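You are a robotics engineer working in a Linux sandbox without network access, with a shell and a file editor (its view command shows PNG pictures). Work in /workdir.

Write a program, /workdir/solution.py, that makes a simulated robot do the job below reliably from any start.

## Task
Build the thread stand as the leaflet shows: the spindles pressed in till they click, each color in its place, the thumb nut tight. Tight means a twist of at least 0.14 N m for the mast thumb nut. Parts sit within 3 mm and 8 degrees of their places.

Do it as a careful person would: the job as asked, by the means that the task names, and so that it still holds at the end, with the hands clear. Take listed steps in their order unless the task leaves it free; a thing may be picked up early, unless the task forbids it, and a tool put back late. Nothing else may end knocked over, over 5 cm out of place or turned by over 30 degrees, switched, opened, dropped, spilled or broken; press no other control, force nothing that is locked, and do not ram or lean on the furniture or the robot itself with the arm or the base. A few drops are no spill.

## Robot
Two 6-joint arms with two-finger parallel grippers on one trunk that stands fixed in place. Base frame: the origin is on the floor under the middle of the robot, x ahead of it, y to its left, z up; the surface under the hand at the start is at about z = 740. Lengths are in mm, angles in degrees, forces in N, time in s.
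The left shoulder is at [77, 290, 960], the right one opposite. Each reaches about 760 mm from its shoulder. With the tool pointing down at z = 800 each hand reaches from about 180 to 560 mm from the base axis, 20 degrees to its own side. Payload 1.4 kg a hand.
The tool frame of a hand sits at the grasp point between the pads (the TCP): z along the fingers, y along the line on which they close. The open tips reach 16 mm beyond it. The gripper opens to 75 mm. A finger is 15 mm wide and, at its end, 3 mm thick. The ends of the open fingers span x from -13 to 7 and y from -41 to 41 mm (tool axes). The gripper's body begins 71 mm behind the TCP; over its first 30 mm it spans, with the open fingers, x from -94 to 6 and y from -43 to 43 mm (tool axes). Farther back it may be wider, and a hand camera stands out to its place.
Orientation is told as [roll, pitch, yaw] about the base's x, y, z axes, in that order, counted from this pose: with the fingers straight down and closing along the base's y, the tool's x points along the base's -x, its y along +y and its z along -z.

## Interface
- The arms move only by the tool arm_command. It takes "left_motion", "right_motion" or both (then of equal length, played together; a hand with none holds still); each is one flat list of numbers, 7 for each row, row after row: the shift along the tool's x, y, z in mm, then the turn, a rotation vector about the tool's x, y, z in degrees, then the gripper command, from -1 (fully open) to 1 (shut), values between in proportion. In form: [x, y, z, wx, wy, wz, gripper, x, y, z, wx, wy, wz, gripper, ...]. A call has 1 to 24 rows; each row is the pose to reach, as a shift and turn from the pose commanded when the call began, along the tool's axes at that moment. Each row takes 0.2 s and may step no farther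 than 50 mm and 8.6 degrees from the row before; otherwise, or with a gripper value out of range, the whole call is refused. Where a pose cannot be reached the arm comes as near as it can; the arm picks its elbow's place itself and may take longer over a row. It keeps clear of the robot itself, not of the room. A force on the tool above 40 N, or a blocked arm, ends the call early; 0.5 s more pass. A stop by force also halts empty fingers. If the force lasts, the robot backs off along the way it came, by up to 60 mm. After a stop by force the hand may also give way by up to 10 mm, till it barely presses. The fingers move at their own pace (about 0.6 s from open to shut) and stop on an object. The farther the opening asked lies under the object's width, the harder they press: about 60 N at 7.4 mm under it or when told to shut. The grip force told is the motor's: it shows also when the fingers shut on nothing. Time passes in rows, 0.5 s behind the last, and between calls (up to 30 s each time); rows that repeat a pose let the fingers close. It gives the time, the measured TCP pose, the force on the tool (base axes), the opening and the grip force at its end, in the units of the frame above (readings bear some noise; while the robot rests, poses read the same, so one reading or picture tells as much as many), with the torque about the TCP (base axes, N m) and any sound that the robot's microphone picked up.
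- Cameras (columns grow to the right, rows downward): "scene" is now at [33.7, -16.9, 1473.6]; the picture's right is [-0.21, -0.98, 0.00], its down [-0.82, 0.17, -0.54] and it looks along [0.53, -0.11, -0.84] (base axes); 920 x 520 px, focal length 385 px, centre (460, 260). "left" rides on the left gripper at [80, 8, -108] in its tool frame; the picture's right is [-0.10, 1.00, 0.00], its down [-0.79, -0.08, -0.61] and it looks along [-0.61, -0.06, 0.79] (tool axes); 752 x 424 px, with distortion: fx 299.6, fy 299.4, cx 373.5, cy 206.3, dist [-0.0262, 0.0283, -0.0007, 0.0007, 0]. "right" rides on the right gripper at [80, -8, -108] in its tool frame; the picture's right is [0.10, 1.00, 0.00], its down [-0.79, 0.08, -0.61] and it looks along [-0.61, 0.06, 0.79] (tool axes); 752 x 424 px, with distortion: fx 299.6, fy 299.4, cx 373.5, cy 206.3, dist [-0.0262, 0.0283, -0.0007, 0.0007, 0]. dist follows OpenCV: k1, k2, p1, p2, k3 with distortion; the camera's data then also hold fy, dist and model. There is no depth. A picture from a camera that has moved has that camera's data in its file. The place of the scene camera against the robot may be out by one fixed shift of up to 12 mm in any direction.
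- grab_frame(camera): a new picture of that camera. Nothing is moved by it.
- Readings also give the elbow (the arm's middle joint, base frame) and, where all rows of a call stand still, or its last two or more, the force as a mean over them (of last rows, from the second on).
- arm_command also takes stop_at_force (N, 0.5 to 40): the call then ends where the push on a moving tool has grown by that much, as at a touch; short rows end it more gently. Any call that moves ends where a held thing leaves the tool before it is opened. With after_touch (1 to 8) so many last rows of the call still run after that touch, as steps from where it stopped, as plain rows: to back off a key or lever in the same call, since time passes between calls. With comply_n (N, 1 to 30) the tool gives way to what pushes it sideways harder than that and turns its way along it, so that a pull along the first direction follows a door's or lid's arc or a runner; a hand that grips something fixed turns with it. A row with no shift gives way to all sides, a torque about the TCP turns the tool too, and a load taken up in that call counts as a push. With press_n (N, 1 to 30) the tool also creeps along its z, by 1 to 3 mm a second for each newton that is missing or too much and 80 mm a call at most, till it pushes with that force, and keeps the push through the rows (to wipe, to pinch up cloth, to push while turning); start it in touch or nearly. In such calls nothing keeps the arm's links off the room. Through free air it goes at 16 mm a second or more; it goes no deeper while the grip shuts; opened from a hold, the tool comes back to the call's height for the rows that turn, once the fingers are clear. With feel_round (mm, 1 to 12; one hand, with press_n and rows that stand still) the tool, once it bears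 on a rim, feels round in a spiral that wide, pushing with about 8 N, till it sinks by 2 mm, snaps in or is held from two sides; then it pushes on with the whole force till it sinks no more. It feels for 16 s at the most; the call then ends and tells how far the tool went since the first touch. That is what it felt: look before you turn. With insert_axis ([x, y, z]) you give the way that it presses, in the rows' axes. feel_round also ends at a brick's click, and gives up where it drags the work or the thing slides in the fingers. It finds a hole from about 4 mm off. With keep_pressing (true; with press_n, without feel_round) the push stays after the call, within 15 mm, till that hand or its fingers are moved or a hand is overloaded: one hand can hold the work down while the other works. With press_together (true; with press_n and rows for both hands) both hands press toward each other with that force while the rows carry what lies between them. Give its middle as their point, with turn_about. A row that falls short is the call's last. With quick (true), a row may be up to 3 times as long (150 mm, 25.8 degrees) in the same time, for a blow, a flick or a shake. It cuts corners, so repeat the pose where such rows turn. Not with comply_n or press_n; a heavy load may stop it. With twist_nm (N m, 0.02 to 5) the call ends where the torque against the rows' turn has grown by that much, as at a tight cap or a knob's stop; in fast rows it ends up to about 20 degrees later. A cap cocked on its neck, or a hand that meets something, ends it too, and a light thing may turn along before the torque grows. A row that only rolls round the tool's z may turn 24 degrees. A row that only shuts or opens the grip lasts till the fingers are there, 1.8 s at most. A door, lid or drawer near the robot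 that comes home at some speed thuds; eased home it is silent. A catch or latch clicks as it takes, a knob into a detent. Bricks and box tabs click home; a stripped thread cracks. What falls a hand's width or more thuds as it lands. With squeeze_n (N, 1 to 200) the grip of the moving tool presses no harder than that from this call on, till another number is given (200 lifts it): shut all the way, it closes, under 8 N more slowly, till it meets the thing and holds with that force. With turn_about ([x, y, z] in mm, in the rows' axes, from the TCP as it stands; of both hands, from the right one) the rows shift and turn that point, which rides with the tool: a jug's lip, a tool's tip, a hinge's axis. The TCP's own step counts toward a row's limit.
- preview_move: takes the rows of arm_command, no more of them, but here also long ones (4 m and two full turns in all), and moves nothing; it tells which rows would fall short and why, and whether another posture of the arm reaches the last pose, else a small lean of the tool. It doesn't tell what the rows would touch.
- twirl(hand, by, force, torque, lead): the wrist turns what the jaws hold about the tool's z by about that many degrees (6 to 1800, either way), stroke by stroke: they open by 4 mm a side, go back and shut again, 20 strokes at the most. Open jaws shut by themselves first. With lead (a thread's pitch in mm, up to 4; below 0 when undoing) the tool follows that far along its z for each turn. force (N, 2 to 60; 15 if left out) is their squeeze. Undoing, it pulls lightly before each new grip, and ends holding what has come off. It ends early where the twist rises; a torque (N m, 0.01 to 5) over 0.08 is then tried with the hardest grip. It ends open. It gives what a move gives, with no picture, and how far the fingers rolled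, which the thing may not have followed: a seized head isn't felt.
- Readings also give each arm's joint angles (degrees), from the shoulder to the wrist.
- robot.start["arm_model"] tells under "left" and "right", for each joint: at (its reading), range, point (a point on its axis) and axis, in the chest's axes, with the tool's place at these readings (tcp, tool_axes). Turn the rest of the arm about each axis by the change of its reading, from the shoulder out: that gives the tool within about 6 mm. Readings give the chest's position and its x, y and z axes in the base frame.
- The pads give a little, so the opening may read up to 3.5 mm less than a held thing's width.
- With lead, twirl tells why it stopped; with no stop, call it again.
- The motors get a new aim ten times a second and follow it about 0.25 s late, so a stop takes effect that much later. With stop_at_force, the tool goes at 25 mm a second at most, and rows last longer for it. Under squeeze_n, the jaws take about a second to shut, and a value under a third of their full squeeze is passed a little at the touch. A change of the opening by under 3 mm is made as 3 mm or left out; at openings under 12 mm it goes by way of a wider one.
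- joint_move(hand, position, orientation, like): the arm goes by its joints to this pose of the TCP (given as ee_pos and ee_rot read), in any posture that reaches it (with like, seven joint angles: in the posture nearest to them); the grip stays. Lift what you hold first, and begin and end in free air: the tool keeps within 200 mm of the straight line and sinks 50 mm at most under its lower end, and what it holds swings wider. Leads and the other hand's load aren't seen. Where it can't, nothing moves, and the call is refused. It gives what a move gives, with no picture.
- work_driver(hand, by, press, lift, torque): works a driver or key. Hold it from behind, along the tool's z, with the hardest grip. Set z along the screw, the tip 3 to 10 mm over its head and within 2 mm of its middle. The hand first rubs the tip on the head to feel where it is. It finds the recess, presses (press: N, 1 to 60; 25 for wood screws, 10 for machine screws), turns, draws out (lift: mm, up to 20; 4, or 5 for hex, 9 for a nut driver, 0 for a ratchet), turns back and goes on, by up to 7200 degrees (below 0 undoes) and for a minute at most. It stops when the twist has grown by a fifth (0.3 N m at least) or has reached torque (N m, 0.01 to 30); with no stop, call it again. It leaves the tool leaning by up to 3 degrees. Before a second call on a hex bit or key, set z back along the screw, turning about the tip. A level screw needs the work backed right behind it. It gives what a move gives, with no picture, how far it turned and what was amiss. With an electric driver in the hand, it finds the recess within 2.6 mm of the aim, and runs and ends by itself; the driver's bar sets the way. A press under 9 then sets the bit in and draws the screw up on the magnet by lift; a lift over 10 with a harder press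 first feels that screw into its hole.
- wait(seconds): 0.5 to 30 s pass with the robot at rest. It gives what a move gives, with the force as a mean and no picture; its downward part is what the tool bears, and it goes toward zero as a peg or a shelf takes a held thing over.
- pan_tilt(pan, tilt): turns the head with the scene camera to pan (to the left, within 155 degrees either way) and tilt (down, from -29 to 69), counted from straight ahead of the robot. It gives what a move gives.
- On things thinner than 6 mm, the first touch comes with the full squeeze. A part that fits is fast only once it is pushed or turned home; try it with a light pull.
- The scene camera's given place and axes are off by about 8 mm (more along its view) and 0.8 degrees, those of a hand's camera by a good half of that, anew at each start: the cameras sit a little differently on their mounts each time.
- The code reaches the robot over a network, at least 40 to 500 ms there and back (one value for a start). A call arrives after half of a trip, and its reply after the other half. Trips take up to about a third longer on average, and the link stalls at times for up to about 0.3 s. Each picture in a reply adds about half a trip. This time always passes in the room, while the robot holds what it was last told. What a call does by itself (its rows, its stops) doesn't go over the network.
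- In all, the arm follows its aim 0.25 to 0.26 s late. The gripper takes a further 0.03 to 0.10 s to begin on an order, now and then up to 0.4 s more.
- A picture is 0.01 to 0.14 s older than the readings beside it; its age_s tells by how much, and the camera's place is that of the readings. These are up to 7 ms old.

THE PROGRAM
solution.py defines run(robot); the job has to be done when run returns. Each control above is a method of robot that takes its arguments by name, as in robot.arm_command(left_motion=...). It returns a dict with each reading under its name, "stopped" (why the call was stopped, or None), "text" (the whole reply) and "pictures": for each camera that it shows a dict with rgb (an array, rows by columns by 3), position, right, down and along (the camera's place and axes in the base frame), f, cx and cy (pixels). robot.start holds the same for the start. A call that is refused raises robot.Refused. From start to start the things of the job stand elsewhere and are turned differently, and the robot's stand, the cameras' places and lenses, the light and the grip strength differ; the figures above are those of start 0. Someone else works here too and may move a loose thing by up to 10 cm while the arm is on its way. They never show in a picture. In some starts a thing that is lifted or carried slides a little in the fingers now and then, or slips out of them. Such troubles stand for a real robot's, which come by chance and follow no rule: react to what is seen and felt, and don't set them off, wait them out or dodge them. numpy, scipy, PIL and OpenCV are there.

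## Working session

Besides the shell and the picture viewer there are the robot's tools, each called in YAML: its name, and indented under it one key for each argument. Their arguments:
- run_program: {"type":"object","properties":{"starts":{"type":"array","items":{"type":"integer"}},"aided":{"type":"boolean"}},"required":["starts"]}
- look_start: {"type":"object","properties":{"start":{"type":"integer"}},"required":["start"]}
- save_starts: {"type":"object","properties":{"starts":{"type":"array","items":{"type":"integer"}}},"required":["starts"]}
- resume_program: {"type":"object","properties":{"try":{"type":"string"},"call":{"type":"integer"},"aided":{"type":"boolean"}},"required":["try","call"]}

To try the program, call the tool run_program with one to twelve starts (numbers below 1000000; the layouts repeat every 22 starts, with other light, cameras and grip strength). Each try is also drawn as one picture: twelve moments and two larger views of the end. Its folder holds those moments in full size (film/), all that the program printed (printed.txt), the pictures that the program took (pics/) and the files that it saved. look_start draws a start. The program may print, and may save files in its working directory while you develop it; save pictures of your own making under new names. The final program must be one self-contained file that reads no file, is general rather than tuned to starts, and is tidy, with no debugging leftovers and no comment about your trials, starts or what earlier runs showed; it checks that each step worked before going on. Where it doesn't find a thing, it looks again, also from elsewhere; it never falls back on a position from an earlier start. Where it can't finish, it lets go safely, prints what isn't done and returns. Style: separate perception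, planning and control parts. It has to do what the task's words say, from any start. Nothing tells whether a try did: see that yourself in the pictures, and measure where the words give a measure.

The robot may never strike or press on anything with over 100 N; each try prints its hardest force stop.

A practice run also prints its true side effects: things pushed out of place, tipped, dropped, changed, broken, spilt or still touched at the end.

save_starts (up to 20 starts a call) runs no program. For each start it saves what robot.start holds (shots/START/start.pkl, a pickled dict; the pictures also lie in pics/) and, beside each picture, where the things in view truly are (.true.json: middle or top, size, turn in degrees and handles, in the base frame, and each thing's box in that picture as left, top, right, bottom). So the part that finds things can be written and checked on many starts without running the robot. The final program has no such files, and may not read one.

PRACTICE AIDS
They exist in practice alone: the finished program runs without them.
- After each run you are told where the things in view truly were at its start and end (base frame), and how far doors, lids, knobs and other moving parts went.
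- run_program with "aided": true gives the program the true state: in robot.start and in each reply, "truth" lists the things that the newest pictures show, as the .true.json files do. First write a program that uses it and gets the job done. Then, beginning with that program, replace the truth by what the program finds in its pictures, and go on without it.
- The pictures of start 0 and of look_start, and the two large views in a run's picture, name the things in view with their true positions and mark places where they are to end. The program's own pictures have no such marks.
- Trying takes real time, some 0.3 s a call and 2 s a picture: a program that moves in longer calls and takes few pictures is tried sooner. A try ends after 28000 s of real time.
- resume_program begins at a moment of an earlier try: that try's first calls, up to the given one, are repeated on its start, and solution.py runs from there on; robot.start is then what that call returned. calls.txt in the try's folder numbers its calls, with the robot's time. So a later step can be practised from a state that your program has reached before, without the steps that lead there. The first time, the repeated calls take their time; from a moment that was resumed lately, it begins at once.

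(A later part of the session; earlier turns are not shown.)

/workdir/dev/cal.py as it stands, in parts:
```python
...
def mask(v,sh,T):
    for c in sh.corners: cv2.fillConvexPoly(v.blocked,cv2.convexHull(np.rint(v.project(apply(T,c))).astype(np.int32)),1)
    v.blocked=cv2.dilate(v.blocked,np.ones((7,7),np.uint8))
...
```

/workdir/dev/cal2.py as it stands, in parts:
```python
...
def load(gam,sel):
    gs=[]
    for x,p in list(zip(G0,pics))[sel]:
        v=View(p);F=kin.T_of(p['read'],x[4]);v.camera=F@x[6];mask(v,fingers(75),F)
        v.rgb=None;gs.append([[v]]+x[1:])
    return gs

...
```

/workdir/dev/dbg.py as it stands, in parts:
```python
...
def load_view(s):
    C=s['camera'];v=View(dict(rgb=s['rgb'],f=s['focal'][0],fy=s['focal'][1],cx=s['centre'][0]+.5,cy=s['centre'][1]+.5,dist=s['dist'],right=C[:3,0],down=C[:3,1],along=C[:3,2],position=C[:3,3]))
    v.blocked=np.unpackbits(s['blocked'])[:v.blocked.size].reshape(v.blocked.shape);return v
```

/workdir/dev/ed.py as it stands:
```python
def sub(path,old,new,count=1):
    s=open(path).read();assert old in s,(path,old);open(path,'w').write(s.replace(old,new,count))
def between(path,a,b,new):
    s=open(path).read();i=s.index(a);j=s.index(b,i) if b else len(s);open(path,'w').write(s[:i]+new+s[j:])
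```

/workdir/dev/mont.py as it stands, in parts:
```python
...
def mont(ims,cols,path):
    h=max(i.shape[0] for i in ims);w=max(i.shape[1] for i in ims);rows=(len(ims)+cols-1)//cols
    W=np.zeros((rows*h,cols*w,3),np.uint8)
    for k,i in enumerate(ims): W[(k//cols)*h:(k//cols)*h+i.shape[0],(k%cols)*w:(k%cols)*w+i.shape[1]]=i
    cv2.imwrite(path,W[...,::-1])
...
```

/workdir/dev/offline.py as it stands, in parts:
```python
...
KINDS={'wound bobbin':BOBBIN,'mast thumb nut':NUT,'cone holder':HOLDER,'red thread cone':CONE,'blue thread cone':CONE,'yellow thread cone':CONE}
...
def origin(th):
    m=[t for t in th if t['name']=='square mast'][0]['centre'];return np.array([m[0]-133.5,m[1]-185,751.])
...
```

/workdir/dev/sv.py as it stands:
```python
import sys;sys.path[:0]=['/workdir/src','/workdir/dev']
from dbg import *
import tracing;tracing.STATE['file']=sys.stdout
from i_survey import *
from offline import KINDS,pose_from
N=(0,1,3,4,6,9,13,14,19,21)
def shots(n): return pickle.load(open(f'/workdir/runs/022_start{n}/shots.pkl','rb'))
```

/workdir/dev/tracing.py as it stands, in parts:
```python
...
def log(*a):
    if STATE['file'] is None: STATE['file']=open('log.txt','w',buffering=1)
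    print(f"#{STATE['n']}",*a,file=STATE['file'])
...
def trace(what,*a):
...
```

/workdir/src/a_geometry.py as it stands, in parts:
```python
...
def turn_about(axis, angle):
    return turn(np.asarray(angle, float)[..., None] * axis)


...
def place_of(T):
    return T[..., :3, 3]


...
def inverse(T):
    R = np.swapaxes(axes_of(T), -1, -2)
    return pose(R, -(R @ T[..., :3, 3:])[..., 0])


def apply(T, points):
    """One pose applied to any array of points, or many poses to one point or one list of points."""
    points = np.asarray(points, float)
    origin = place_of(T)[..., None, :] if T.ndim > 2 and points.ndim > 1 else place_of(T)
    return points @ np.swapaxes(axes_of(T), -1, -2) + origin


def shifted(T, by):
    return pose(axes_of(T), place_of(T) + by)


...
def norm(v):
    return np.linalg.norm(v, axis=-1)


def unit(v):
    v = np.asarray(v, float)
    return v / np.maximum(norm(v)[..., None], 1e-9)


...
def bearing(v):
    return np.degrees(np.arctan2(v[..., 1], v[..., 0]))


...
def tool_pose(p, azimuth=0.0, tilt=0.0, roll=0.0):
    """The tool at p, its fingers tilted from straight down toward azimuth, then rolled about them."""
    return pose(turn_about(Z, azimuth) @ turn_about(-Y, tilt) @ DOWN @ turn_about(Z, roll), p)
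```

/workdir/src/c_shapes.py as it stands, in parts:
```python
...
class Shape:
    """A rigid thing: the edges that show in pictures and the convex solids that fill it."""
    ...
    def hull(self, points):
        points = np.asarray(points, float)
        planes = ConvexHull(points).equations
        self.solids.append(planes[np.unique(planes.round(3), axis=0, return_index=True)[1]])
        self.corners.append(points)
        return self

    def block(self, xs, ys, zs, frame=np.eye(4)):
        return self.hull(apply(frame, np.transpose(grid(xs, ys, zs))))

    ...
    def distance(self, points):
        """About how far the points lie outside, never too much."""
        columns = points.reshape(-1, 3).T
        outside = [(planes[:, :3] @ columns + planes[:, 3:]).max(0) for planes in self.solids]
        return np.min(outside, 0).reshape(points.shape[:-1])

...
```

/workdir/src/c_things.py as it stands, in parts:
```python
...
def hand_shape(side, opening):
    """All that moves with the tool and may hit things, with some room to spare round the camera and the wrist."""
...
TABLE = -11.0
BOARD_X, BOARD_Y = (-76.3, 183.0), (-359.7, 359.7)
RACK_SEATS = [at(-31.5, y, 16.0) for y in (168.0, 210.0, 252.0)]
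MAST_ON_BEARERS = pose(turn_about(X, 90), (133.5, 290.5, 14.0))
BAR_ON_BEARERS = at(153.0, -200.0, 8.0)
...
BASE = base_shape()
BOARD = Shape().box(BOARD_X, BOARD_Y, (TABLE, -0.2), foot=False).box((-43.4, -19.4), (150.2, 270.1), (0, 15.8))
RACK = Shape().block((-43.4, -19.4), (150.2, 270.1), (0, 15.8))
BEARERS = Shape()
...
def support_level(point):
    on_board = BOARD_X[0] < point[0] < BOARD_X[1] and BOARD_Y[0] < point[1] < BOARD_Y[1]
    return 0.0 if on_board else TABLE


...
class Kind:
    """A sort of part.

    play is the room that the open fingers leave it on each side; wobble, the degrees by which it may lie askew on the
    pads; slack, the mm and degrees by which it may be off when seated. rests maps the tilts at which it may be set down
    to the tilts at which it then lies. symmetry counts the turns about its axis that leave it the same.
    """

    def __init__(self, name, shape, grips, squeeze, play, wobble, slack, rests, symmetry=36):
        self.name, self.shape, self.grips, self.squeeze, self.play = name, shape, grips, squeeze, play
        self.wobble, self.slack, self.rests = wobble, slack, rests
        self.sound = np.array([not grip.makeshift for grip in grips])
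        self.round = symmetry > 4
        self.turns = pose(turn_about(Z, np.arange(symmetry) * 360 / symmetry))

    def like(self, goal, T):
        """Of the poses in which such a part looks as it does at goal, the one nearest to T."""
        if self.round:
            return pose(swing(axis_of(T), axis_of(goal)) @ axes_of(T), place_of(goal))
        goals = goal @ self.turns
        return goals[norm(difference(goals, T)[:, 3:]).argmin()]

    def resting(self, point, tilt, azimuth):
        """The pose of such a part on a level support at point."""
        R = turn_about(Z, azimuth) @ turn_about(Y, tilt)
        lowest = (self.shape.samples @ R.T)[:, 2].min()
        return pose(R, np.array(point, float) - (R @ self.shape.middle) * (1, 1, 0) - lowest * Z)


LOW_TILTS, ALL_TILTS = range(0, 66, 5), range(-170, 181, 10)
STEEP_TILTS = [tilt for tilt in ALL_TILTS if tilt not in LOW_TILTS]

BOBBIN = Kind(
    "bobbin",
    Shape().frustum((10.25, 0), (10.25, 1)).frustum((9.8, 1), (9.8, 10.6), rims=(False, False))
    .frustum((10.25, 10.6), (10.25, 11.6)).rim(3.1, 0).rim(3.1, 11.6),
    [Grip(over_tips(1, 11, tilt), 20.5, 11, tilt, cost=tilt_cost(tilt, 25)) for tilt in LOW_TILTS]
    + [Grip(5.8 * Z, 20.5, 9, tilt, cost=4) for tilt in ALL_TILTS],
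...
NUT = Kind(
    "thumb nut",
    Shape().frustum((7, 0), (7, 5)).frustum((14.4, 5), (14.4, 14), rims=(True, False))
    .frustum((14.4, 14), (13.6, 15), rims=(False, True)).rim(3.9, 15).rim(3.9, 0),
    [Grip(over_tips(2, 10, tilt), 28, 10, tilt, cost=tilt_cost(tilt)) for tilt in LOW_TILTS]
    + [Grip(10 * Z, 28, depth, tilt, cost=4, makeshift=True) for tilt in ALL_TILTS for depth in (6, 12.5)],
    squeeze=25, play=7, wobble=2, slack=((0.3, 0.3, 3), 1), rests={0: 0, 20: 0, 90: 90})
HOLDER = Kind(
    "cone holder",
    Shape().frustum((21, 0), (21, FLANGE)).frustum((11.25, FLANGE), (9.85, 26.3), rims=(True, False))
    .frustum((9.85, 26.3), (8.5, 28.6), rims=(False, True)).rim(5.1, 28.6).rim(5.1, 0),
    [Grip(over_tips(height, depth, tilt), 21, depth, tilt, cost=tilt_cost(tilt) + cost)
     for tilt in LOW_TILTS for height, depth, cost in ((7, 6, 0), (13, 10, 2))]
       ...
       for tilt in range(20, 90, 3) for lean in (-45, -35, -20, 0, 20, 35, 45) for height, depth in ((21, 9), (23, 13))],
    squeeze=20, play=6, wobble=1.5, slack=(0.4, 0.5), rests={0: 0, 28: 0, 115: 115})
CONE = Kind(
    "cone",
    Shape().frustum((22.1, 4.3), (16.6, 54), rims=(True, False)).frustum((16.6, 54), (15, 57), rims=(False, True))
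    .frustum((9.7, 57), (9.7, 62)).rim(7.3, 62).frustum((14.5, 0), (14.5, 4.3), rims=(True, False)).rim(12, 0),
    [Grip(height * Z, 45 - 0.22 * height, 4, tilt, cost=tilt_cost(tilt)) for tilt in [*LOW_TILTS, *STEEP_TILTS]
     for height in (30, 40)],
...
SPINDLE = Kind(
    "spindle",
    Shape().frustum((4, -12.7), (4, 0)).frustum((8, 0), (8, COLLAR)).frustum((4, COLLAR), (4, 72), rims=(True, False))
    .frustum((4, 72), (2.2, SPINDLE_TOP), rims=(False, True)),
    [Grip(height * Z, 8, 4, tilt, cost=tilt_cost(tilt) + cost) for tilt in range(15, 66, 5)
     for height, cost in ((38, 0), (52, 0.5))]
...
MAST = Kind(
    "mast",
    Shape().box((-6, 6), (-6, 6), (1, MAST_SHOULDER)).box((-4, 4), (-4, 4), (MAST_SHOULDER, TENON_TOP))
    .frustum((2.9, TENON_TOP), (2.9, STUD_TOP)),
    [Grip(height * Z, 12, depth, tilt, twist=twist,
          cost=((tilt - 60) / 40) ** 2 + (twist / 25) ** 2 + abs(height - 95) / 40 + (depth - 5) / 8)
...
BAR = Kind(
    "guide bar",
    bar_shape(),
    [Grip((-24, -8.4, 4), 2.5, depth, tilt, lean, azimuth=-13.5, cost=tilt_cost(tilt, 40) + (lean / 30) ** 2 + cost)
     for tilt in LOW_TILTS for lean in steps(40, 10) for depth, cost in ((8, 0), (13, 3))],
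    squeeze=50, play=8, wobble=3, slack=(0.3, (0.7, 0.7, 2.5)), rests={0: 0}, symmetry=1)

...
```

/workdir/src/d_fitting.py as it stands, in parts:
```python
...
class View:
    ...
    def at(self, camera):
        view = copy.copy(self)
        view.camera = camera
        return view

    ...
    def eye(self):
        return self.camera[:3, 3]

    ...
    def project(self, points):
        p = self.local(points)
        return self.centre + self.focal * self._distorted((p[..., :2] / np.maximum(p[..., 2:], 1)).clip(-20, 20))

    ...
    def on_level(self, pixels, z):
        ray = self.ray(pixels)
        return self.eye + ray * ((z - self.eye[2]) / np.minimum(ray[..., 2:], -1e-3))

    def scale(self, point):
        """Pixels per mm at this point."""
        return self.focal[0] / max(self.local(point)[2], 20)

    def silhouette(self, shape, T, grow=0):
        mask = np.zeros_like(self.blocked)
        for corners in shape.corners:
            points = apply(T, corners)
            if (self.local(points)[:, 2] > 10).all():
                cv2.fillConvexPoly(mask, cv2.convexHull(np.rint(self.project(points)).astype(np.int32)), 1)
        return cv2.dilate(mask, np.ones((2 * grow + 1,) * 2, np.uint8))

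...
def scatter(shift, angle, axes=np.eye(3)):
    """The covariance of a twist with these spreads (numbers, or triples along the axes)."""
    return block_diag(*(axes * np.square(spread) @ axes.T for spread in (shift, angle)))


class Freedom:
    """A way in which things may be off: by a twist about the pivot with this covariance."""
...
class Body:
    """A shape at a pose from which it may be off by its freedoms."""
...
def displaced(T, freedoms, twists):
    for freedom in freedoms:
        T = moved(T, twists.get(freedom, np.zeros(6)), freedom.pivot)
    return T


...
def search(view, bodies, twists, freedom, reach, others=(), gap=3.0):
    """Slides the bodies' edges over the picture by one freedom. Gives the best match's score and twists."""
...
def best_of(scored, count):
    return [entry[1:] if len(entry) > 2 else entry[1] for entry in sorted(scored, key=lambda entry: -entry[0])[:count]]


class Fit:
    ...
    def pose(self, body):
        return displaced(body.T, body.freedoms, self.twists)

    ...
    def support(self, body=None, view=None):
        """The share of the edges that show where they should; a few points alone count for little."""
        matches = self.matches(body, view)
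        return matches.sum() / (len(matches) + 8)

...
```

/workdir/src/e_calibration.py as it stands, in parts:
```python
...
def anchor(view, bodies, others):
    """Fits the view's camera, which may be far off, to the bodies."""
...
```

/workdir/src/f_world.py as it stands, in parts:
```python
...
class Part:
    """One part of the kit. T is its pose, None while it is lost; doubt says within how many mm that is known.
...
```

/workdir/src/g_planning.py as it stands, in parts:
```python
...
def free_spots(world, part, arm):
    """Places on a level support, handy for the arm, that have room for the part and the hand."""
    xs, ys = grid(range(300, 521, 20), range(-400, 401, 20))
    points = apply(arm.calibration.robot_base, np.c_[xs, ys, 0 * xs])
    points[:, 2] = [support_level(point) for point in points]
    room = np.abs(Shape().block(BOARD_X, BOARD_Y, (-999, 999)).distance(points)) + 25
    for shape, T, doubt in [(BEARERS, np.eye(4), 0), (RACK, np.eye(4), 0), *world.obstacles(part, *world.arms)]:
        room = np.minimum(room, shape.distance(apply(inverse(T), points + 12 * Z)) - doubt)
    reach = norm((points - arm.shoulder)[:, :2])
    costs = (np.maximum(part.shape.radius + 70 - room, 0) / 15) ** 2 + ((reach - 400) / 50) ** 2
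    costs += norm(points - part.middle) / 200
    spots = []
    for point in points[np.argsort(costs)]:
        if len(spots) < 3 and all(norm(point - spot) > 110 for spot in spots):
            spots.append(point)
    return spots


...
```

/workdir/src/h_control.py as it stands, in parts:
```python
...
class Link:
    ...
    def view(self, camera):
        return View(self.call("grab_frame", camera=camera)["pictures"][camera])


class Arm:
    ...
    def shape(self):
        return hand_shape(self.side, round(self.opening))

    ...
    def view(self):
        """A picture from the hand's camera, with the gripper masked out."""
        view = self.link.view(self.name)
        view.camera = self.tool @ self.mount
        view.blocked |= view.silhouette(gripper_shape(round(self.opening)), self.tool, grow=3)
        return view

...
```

```bash
cd /workdir; export OMP_NUM_THREADS=1 OPENBLAS_NUM_THREADS=1; cat > src/i_survey.py <<'E'
import cv2
import numpy as np
from a_geometry import *
from c_things import *
from d_fitting import *
from e_calibration import *
from f_world import *
from tracing import trace

# ======================================================================== perception: surveying the table

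BOARD_HEIGHT = 751.0  # in the robot's frame
ZONE = (-290, 310), (-580, 550)  # the table round the board


def shade(rgb):
    return np.log(rgb + 3).mean(-1)


def tint(rgb):
    return -np.diff(np.log(rgb + 3), axis=-1)


def is_green(rgb):
    red_green, green_blue = np.moveaxis(tint(rgb), -1, 0)
    greenness = green_blue - red_green
    return (greenness - np.median(greenness) > 0.12) & (red_green < -0.04)


def ramp(values, low, high):
    return np.clip((values - low) / (high - low), 0, 1)


def likeness(part, rgb, ground):
    """How well colours suit the part (0 to 1), given the colour of the ground beside them."""
    darkest, lightest = part.kind.shades
    relative = shade(rgb) - shade(ground)
    off = norm(tint(rgb) - TINTS[part.colour]) / (0.45 if part.colour else 0.17)
    return ramp(off, 1.5, 0.7) * ramp(relative, darkest - 0.2, darkest) * ramp(relative, lightest + 0.3, lightest)


def patches(mask, count=12):
    """The rows and columns of the largest connected patches."""
    _, labels, stats, _ = cv2.connectedComponentsWithStats(np.uint8(mask))
    return [np.nonzero(labels == i) for i in 1 + np.argsort(-stats[1:, cv2.CC_STAT_AREA])[:count]]


def disc(radius):
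    return cv2.getStructuringElement(cv2.MORPH_ELLIPSE, (2 * int(radius) + 1,) * 2)


class Map:
    """A picture laid out flat on a level, as if seen from straight above."""

    STEP = 2.0

    def __init__(self, view, xs, ys, level=0.0):
        self.view = view
        self.points = np.stack(np.meshgrid(np.arange(*xs, self.STEP), np.arange(*ys, self.STEP), level, indexing="ij"), -1)[:, :, 0]
        self.pixels = view.project(self.points).astype(np.float32)
        self.rgb = self.warp(cv2.GaussianBlur(view.rgb, (0, 0), 0.6))

    def warp(self, image):
        return cv2.remap(np.float32(image), self.pixels, None, cv2.INTER_LINEAR)

    def green_plates(self):
        """The level poses of green patches as large as the base."""
        for patch in patches(cv2.morphologyEx(np.uint8(is_green(self.rgb)), cv2.MORPH_OPEN, disc(1))):
            middle, sides, angle = cv2.minAreaRect(np.float32(self.points[patch][:, :2]))
            if 150 < max(sides) < 280 and 60 < min(sides) < 170:
                yield pose(turn_about(Z, (angle + 90 * (sides[0] > sides[1]) + 90) % 180 - 90), (*middle, 0))


class Survey(Map):
    """A map of what stands out from the bare board and table."""

    def __init__(self, view):
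        super().__init__(view, *ZONE)
        edge = BOARD_PLAN.distance(self.points)
        seen = self.warp(view.blocked == 0) > 0.99
        self.ground = np.zeros_like(self.rgb)
        for region, core in ((edge <= 0, edge < -4), (edge > 0, edge > 14)):
            if (core & seen).any():
                self.ground[region] = self._typical(core & seen)[region]
        contrast = np.hypot((shade(self.rgb) - shade(self.ground)) / 0.22, norm(tint(self.rgb) - tint(self.ground)) / 0.16)
        self.novelty = ramp(contrast, 0.3, 1.0)
        self.counts = seen & ((edge < -3) | (edge > 9) | (shade(self.rgb) > shade(self.ground)) | (contrast > 4))

    def _typical(self, mask):
        """The usual colour round each place, by the places in the mask."""
        weights = np.float32(mask & (norm(tint(self.rgb) - tint(np.median(self.rgb[mask], 0))) < 0.15))[..., None] + 1e-6
        smooth = cv2.blur(self.rgb * weights, (41, 41)) / cv2.blur(weights, (41, 41))[..., None]
        return np.float32(cv2.medianBlur(np.uint8(np.where(weights > 0.5, self.rgb, smooth).clip(0, 255)), 37))

    def spots(self, part, known, count=4):
        """Where the part seems to lie, apart from the known shapes at their poses: rough poses, each after its score."""
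        covered = self.warp(np.any([self.view.silhouette(*thing, grow=1) for thing in known], 0)) > 0
        weights = np.float32(self.counts & ~covered)
        evidence = np.float32(self.novelty * likeness(part, self.rgb, self.ground) * weights)
        rests, scores = part.kind.usual_rests(), []
        for rest in rests:
            inner = self._footprint(part.shape, rest)
            outer = cv2.dilate(inner, disc(9)) - cv2.dilate(inner, disc(3))
            means = [cv2.filter2D(evidence, -1, kernel) / (cv2.filter2D(weights, -1, kernel) + 0.25 * kernel.sum())
                     for kernel in (inner, outer)]
            scores.append(means[0] - means[1])
        best, which, spots = np.max(scores, 0), np.argmax(scores, 0), []
        while len(spots) < count and best.max() > 0.08:
            cell = np.unravel_index(best.argmax(), best.shape)
            rest, point = rests[which[cell]], self.points[cell]
            level = support_level(point)
            middle = self.view.on_level(self.pixels[cell], level + apply(rest, part.shape.middle)[2])
            spots.append((best[cell], shifted(rest, (*middle[:2], level))))
            best[norm(self.points - point) < part.shape.radius / 2 + 18] = 0
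        return spots

    def _footprint(self, shape, T):
        reach = int(shape.radius / self.STEP) + 10
        kernel = np.zeros((2 * reach + 1,) * 2, np.float32)
        for corners in shape.corners:
            cv2.fillConvexPoly(kernel, cv2.convexHull(np.int32(np.rint(apply(T, corners)[:, 1::-1] / self.STEP + reach))), 1)
        return kernel


def find_board(view):
    """The pose of the robot in the world's frame, from a picture of the head's camera; or None."""
    bodies, fits = [Body(BOARD, np.eye(4)), Body(BASE, np.eye(4))], []
    for guess in Map(view, (200, 900), (-600, 600), BOARD_HEIGHT + 14).green_plates():
        seen = view.at(inverse(shifted(guess, BOARD_HEIGHT * Z)) @ view.camera)
        seen.freedoms = [Freedom(np.zeros(3), scatter(10, (0.8, 0.8, 2)))]
        fit = anchor(seen, bodies, [])
        camera = displaced(seen.camera, seen.freedoms, fit.twists)
        R = turn_about(Z, bearing((camera @ inverse(view.camera))[:3, 0]))
        fits.append((fit.support(), pose(R, (*(place_of(camera) - R @ view.eye)[:2], -BOARD_HEIGHT))))
    return next(iter(best_of([fit for fit in fits if fit[0] > 0.45], 1)), None)
E
python3 - <<'E'
import sys;sys.path[:0]=['/workdir/dev']
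from ed import *
f='src/c_things.py'
sub(f,'''RACK = Shape()''','''BOARD_PLAN = Shape().block(BOARD_X, BOARD_Y, (-999, 999))
RACK = Shape()''')
sub(f,'''    to the tilts at which it then lies. symmetry counts the turns about its axis that leave it the same.
    """

    def __init__(self, name, shape, grips, squeeze, play, wobble, slack, rests, symmetry=36):
        self.name, self.shape, self.grips, self.squeeze, self.play = name, shape, grips, squeeze, play
        self.wobble, self.slack, self.rests = wobble, slack, rests''','''    to the tilts at which it then lies. shades bounds the logarithm of its brightness over that of the table.
    symmetry counts the turns about its axis that leave it the same.
    """

    def __init__(self, name, shape, grips, squeeze, play, wobble, slack, rests, shades=(-3, 3), symmetry=36):
        self.name, self.shape, self.grips, self.squeeze, self.play = name, shape, grips, squeeze, play
        self.wobble, self.slack, self.rests, self.shades = wobble, slack, rests, shades''')
sub(f,'''- lowest * Z)

''','''- lowest * Z)

    def usual_rests(self):
        """The poses in which such a part mostly lies, round the origin."""
        tilt = min(self.rests)
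        return [self.resting(np.zeros(3), tilt, azimuth) for azimuth in range(0, 1 if self.round and not tilt else 360, 6)]


# The logarithms of red over green and of green over blue.
TINTS = {"red": (1.0, 0.05), "yellow": (0.18, 1.0), "blue": (-0.35, -0.5), None: (0.0, 0.02)}''')
sub(f,"rests={0: 0, 20: 0, 90: 90})","rests={0: 0, 20: 0, 90: 90}, shades=(-4, -0.8))")
sub(f,"rests={0: 0, 28: 0, 115: 115})","rests={0: 0, 28: 0, 115: 115}, shades=(-0.15, 3))")
sub(f,"rests={0: 0}, symmetry=1)","rests={0: 0}, shades=(-0.15, 3), symmetry=1)")
sub('src/g_planning.py',"Shape().block(BOARD_X, BOARD_Y, (-999, 999))","BOARD_PLAN")
E
cat > /tmp/a.py <<'E'
import sys;sys.path[:0]=['/workdir/dev']
from sv import *
from offline import things,origin
import time
cams=pickle.load(open('/tmp/scams.pkl','rb'))
ims=[]
for n in N:
    S=shots(n);v=load_view(S[0]);C=v.camera;v.camera=cams[n];o=S[1]['origin']
    for side in (1,-1): 
        tool=cams[n]@inverse(C)@tool_pose((220,430*side,1010),25*side);v.blocked|=v.silhouette(hand_shape(side,75),tool,12)
    t=time.time();sv=Survey(v)
    known=[(BASE,np.eye(4)),(RACK,np.eye(4)),(BEARERS,np.eye(4)),(MAST.shape,MAST_ON_BEARERS),(BAR.shape,BAR_ON_BEARERS)]+[(SPINDLE.shape,T) for T in RACK_SEATS]
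    tr=[s['subject'] for s in S[7:] if s.get('subject')];out=f'{n:2d} '
    for k,c in [(CONE,'red'),(CONE,'yellow'),(CONE,'blue'),(NUT,None),(HOLDER,None),(HOLDER,None),(HOLDER,None),(BOBBIN,None)]:
        p=Part(k,colour=c);sp=sv.spots(p,known);cs=np.array([t['centre'] for t in tr if KINDS[t['name']] is k and (not c or c in t['name'])])-o
        out+=f'| {p.name[:4]} '+' '.join('%.2f(%.0f)'%(s,norm((cs-apply(T,k.shape.middle))[:,:2]).min()) for s,T in sp[:2]);known.append((k.shape,sp[0][1]))
    print(out,'%.1fs'%(time.time()-t))
    ims.append(lab(np.uint8(np.dstack([sv.novelty*sv.counts,sv.novelty*sv.counts,sv.novelty*sv.counts+.4*~sv.counts]).clip(0,1)*255)[::-1,::-1],n))
mont([ims[i] for i in (0,1,2,5,7,8)],2,'v/m.png')
E
python3 /tmp/a.py
```

```text
 0 | red  0.69(14) 0.18(20)| yell 0.69(10) 0.41(542)| blue 0.62(13) 0.33(694)| thum 0.70(4) 0.17(559)| cone 0.77(7) 0.63(4)| cone 0.63(4) 0.35(6)| cone 0.35(6) 0.29(278)| bobb 0.73(6) 0.67(235) 0.5s
 1 | red  0.72(10)| yell 0.69(13) 0.43(190)| blue 0.67(12) 0.26(472)| thum 0.75(1) 0.16(415)| cone 0.71(11) 0.69(5)| cone 0.69(5) 0.40(7)| cone 0.40(7) 0.38(460)| bobb 0.62(225) 0.56(249) 0.4s
 3 | red  0.73(8)| yell 0.67(6) 0.40(342)| blue 0.66(10) 0.19(275)| thum 0.37(461) 0.29(5)| cone 0.75(7) 0.58(5)| cone 0.58(5) 0.46(3)| cone 0.46(3) 0.38(112)| bobb 0.78(275) 0.74(4) 0.4s
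 4 | red  0.68(11)| yell 0.67(15) 0.39(277)| blue 0.60(10) 0.24(30)| thum 0.68(2) 0.43(587)| cone 0.75(7) 0.67(6)| cone 0.67(6) 0.42(2)| cone 0.42(2) 0.37(239)| bobb 0.72(5) 0.60(533) 0.4s
 6 | red  0.71(11)| yell 0.60(11) 0.42(302)| blue 0.64(6) 0.26(717)| thum 0.35(1) 0.25(494)| cone 0.49(7) 0.32(178)| cone 0.32(178) 0.32(5)| cone 0.37(130) 0.32(5)| bobb 0.78(4) 0.62(212) 0.4s
 9 | red  0.72(12)| yell 0.63(9) 0.39(392)| blue 0.63(5) 0.16(35)| thum 0.38(347) 0.36(6)| cone 0.71(5) 0.68(5)| cone 0.68(5) 0.65(6)| cone 0.65(6) 0.37(234)| bobb 0.64(87) 0.62(340) 0.4s
13 | red  0.73(8)| yell 0.62(20) 0.43(14)| blue 0.58(3) 0.21(568)| thum 0.70(0) 0.42(519)| cone 0.75(5) 0.36(6)| cone 0.36(6) 0.34(98)| cone 0.34(98) 0.34(5)| bobb 0.78(2) 0.68(277) 0.4s
14 | red  0.60(17) 0.47(18)| yell 0.70(12) 0.41(333)| blue 0.71(12) 0.18(495)| thum 0.61(5) 0.21(587)| cone 0.76(5) 0.75(7)| cone 0.75(7) 0.49(5)| cone 0.49(5) 0.33(241)| bobb 0.72(2) 0.59(72) 0.4s
19 | red  0.71(11) 0.09(23)| yell 0.64(15) 0.41(187)| blue 0.69(14) 0.29(532)| thum 0.30(5) 0.15(555)| cone 0.35(4) 0.32(3)| cone 0.32(3) 0.32(207)| cone 0.32(207) 0.32(96)| bobb 0.74(4) 0.68(540) 0.4s
21 | red  0.64(5) 0.15(33)| yell 0.58(9) 0.39(505)| blue 0.67(13) 0.20(22)| thum 0.69(1) 0.42(413)| cone 0.75(6) 0.50(5)| cone 0.50(5) 0.39(12)| cone 0.39(12) 0.37(401)| bobb 0.60(94) 0.59(59) 0.4s
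```

View /workdir/v/m.png

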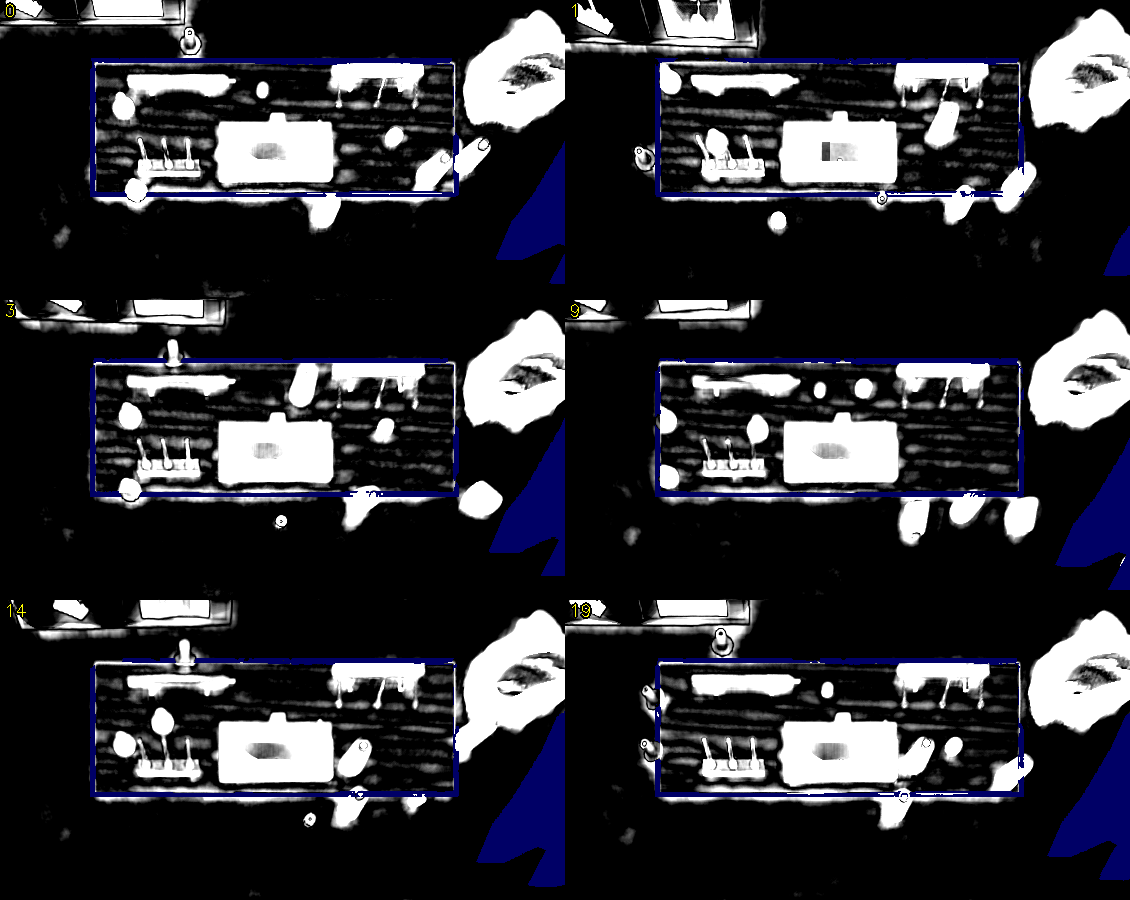

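```bash
cd /workdir; export OMP_NUM_THREADS=1 OPENBLAS_NUM_THREADS=1; python3 - <<'E'
import sys;sys.path[:0]=['/workdir/dev']
from ed import *
f='src/i_survey.py'
sub(f,"import cv2\n","from itertools import permutations\nimport cv2\n")
sub(f,'''    def spots(self, part, known, count=4):''','''    def clutter(self):
        """Shapes round the large coloured things that lie beside the board."""
        coloured = (norm(tint(self.rgb)) > 0.55) & (BOARD_PLAN.distance(self.points) > 6)
        shapes = []
        for patch in patches(cv2.morphologyEx(np.uint8(coloured), cv2.MORPH_OPEN, disc(17))):
            foot, top = (self.view.on_level(self.pixels[patch], level) for level in (TABLE + 20, TABLE + 30))
            rim = cv2.approxPolyDP(cv2.convexHull(np.float32(foot[:, :2])), 3, True)[:, 0]
            inner = rim + 22 * unit(top[:, :2].mean(0) - rim)
            shapes.append(Shape().hull([(*p, z) for ring, z in ((rim, TABLE), (rim, TABLE + 20), (inner, TABLE + 55)) for p in ring]))
        return shapes

    def spots(self, part, known, count=8):''')
sub(f,'''            spots.append((best[cell], shifted(rest, (*middle[:2], level))))
            best[norm(self.points - point) < part.shape.radius / 2 + 18] = 0
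        return spots
''','''            sharpness, T = self._outlined(part, shifted(rest, (*middle[:2], level)), known)
            spots.append((best[cell] * sharpness, T))
            best[norm(self.points - point) < part.shape.radius / 2 + 18] = 0
        return sorted(spots, key=lambda spot: -spot[0])

    def _outlined(self, part, T, known):
        """How well the part's edges match the picture near T, and the pose at which they do so best."""
        freedom = Freedom(apply(T, part.shape.middle), scatter((10, 10, 0), 0))
        reach = (6 + part.shape.radius / 4) * self.view.scale(freedom.pivot)
        score, twists = search(self.view, [Body(part.shape, T, freedom)], {}, freedom, reach, known, 1.5)
        return score, displaced(T, [freedom], twists)
''')
open(f,'a').write('''

def read_leaflet(view):
    """The cones' colours from left to right in the leaflet's picture from above, and a shape round the leaflet; or None."""
    flat = Map(view, (BOARD_X[1], 600), ZONE[1], TABLE)
    for patch in patches(cv2.morphologyEx(np.uint8(is_green(flat.rgb)), cv2.MORPH_CLOSE, disc(2)), 4):
        (near, right), (far, left) = np.percentile(flat.points[patch][:, :2], (1, 99), axis=0)
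        if not (90 < left - right < 220 and len(patch[0]) * flat.STEP ** 2 > 0.35 * (left - right) * (far - near)):
            continue
        along, across = (flat.points[..., 0] - near) / (far - near), (left - flat.points[..., 1]) / (left - right)
        thirds = [tint(flat.rgb[(np.abs(along - 0.27) < 0.23) & (np.abs(across - middle) < 0.11)]) for middle in (0.17, 0.5, 0.83)]
        scores = [(sum(np.percentile(third @ unit(TINTS[colour]), 85) for third, colour in zip(thirds, order)), order)
                  for order in permutations(COLOURS)]
        (runner_up, _), (best, order) = sorted(scores)[-2:]
        trace("note", "leaflet", order, best, runner_up, near, far, left, right)
        if best > runner_up + 0.25:
            sheet = [(near + x, y, TABLE + z) for x, z in ((-22, 0), (60, 280), (140, 0)) for y in (right - 50, left + 270)]
            return order, Shape().hull(sheet)
    return None
''')
sub('src/c_things.py','''None: (0.0, 0.02)}''','''None: (0.0, 0.02)}
COLOURS = ("red", "yellow", "blue")''')
E
cat > /tmp/a.py <<'E'
import sys;sys.path[:0]=['/workdir/dev']
from sv import *
from offline import things,origin
import time
cams=pickle.load(open('/tmp/scams.pkl','rb'))
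ims=[]
for n in N:
    S=shots(n);v=load_view(S[0]);C=v.camera;v.camera=cams[n];o=S[1]['origin']
    for side in (1,-1): 
        tool=cams[n]@inverse(C)@tool_pose((220,430*side,1010),25*side);v.blocked|=v.silhouette(hand_shape(side,75),tool,12)
    t=time.time();sv=Survey(v);order,leaf=read_leaflet(v);fx=[(s,np.eye(4)) for s in [leaf,*sv.clutter()]]
    known=fx+[(BASE,np.eye(4)),(RACK,np.eye(4)),(BEARERS,np.eye(4)),(MAST.shape,MAST_ON_BEARERS),(BAR.shape,BAR_ON_BEARERS)]+[(SPINDLE.shape,T) for T in RACK_SEATS]
    tr=[s['subject'] for s in S[7:] if s.get('subject')];out=f'{n:2d} '
    for k,c in [(CONE,'red'),(CONE,'yellow'),(CONE,'blue'),(NUT,None),(HOLDER,None),(HOLDER,None),(HOLDER,None),(BOBBIN,None)]:
        p=Part(k,colour=c);sp=sv.spots(p,known);cs=np.array([t['centre'] for t in tr if KINDS[t['name']] is k and (not c or c in t['name'])])-o
        out+=f'| {p.name[:4]} '+' '.join('%.2f(%.0f)'%(s,norm((cs-apply(T,k.shape.middle))[:,:2]).min()) for s,T in sp[:2]);known.append((k.shape,sp[0][1]))
    print(out,'%.1fs'%(time.time()-t))
    im=v.rgb.copy();m=np.any([v.silhouette(*th) for th in known],0);im[m]=im[m]*.6+(100,0,100)
    ims.append(lab(np.uint8(im[30:400,170:830]),n))
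mont([ims[i] for i in (0,1,4,6,7,8)],2,'v/m.png')
E
python3 /tmp/a.py
```

```text
#0 note leaflet ('red', 'yellow', 'blue') 1.017861871103296 0.45569706689850514 289.0 389.0 374.0 230.0
 0 | red  0.39(1) 0.10(1)| yell 0.38(2) 0.05(427)| blue 0.29(1) 0.12(0)| thum 0.40(3)| cone 0.35(2) 0.31(1)| cone 0.31(1) 0.16(5)| cone 0.16(5) 0.09(7)| bobb 0.25(1) 0.13(227) 0.7s
#0 note leaflet ('red', 'yellow', 'blue') 1.0169869110578942 0.45751009976460916 247.0 349.0 368.0 218.0
 1 | red  0.39(0)| yell 0.33(0) 0.08(10)| blue 0.35(1) 0.10(4)| thum 0.48(2) 0.08(457)| cone 0.30(3) 0.29(3)| cone 0.29(3) 0.18(2)| cone 0.18(2) 0.08(344)| bobb 0.17(250) 0.12(350) 0.7s
#0 note leaflet ('red', 'yellow', 'blue') 0.9876179830123065 0.49038322596753875 293.0 385.0 286.0 148.0
 3 | red  0.16(25)| yell 0.20(8)| blue 0.35(1) 0.04(6)| thum 0.14(2)| cone 0.34(4) 0.25(1)| cone 0.25(1) 0.17(9)| cone 0.17(9) 0.08(452)| bobb 0.35(2) 0.13(144) 0.6s
#0 note leaflet ('red', 'yellow', 'blue') 0.9596842714222201 0.45514688410286586 293.0 393.0 388.0 240.0
 4 | red  0.39(0)| yell 0.32(1) 0.13(1)| blue 0.10(15) 0.03(36)| thum 0.30(2)| cone 0.34(3) 0.28(3)| cone 0.28(3) 0.15(7)| cone 0.15(7) 0.07(287)| bobb 0.14(204) 0.14(2) 0.6s
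#0 note leaflet ('red', 'yellow', 'blue') 0.9421578048799207 0.43577301109635547 293.0 395.0 396.0 246.0
 6 | red  0.37(2)| yell 0.13(8) 0.07(31)| blue 0.12(8) 0.04(28)| thum 0.16(1) 0.01(330)| cone 0.22(4) 0.12(3)| cone 0.12(3) 0.11(2)| cone 0.11(2) 0.08(6)| bobb 0.19(3) 0.14(212) 0.6s
#0 note leaflet ('red', 'yellow', 'blue') 0.944956293288512 0.4660133791683899 303.0 397.0 374.0 232.0
 9 | red  0.35(1)| yell 0.09(9) 0.01(38)| blue 0.12(10) 0.03(31)| thum 0.18(2) 0.00(637)| cone 0.28(2) 0.27(1)| cone 0.27(1) 0.24(4)| cone 0.24(4) 0.07(364)| bobb 0.20(7) 0.15(345) 0.7s
#0 note leaflet ('red', 'yellow', 'blue') 0.9186163067722418 0.4140522020063474 251.0 347.0 400.0 246.0
13 | red  0.17(13)| yell 0.29(2) 0.18(1)| blue 0.13(3) 0.04(204)| thum 0.42(0) 0.08(511)| cone 0.30(2) 0.14(3)| cone 0.14(3) 0.11(4)| cone 0.11(4) 0.06(630)| bobb 0.41(2) 0.15(282) 0.7s
#0 note leaflet ('red', 'yellow', 'blue') 0.9771995657602502 0.4837712413763211 289.0 385.0 274.0 134.0
14 | red  0.17(5) 0.10(3)| yell 0.33(1) 0.06(1)| blue 0.35(3)| thum 0.24(2)| cone 0.35(3) 0.32(4)| cone 0.32(4) 0.16(11)| cone 0.16(11) 0.08(528)| bobb 0.30(2) 0.14(331) 0.6s
#0 note leaflet ('red', 'yellow', 'blue') 1.0432810326339492 0.4654741453269027 289.0 391.0 376.0 230.0
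19 | red  0.41(1) 0.05(0)| yell 0.32(2) 0.12(10)| blue 0.38(1) 0.05(2)| thum 0.18(1) 0.02(168)| cone 0.10(3) 0.10(11)| cone 0.10(11) 0.09(9)| cone 0.09(9) 0.07(483)| bobb 0.28(1) 0.14(243) 0.7s
#0 note leaflet ('red', 'yellow', 'blue') 1.01086187020819 0.5092326276919605 271.0 355.0 304.0 164.0
21 | red  0.14(12) 0.03(26)| yell 0.11(6) 0.05(13)| blue 0.35(1) 0.11(1)| thum 0.40(1)| cone 0.30(2) 0.18(8)| cone 0.18(8) 0.15(6)| cone 0.15(6) 0.09(394)| bobb 0.29(1) 0.13(23) 0.6s
```

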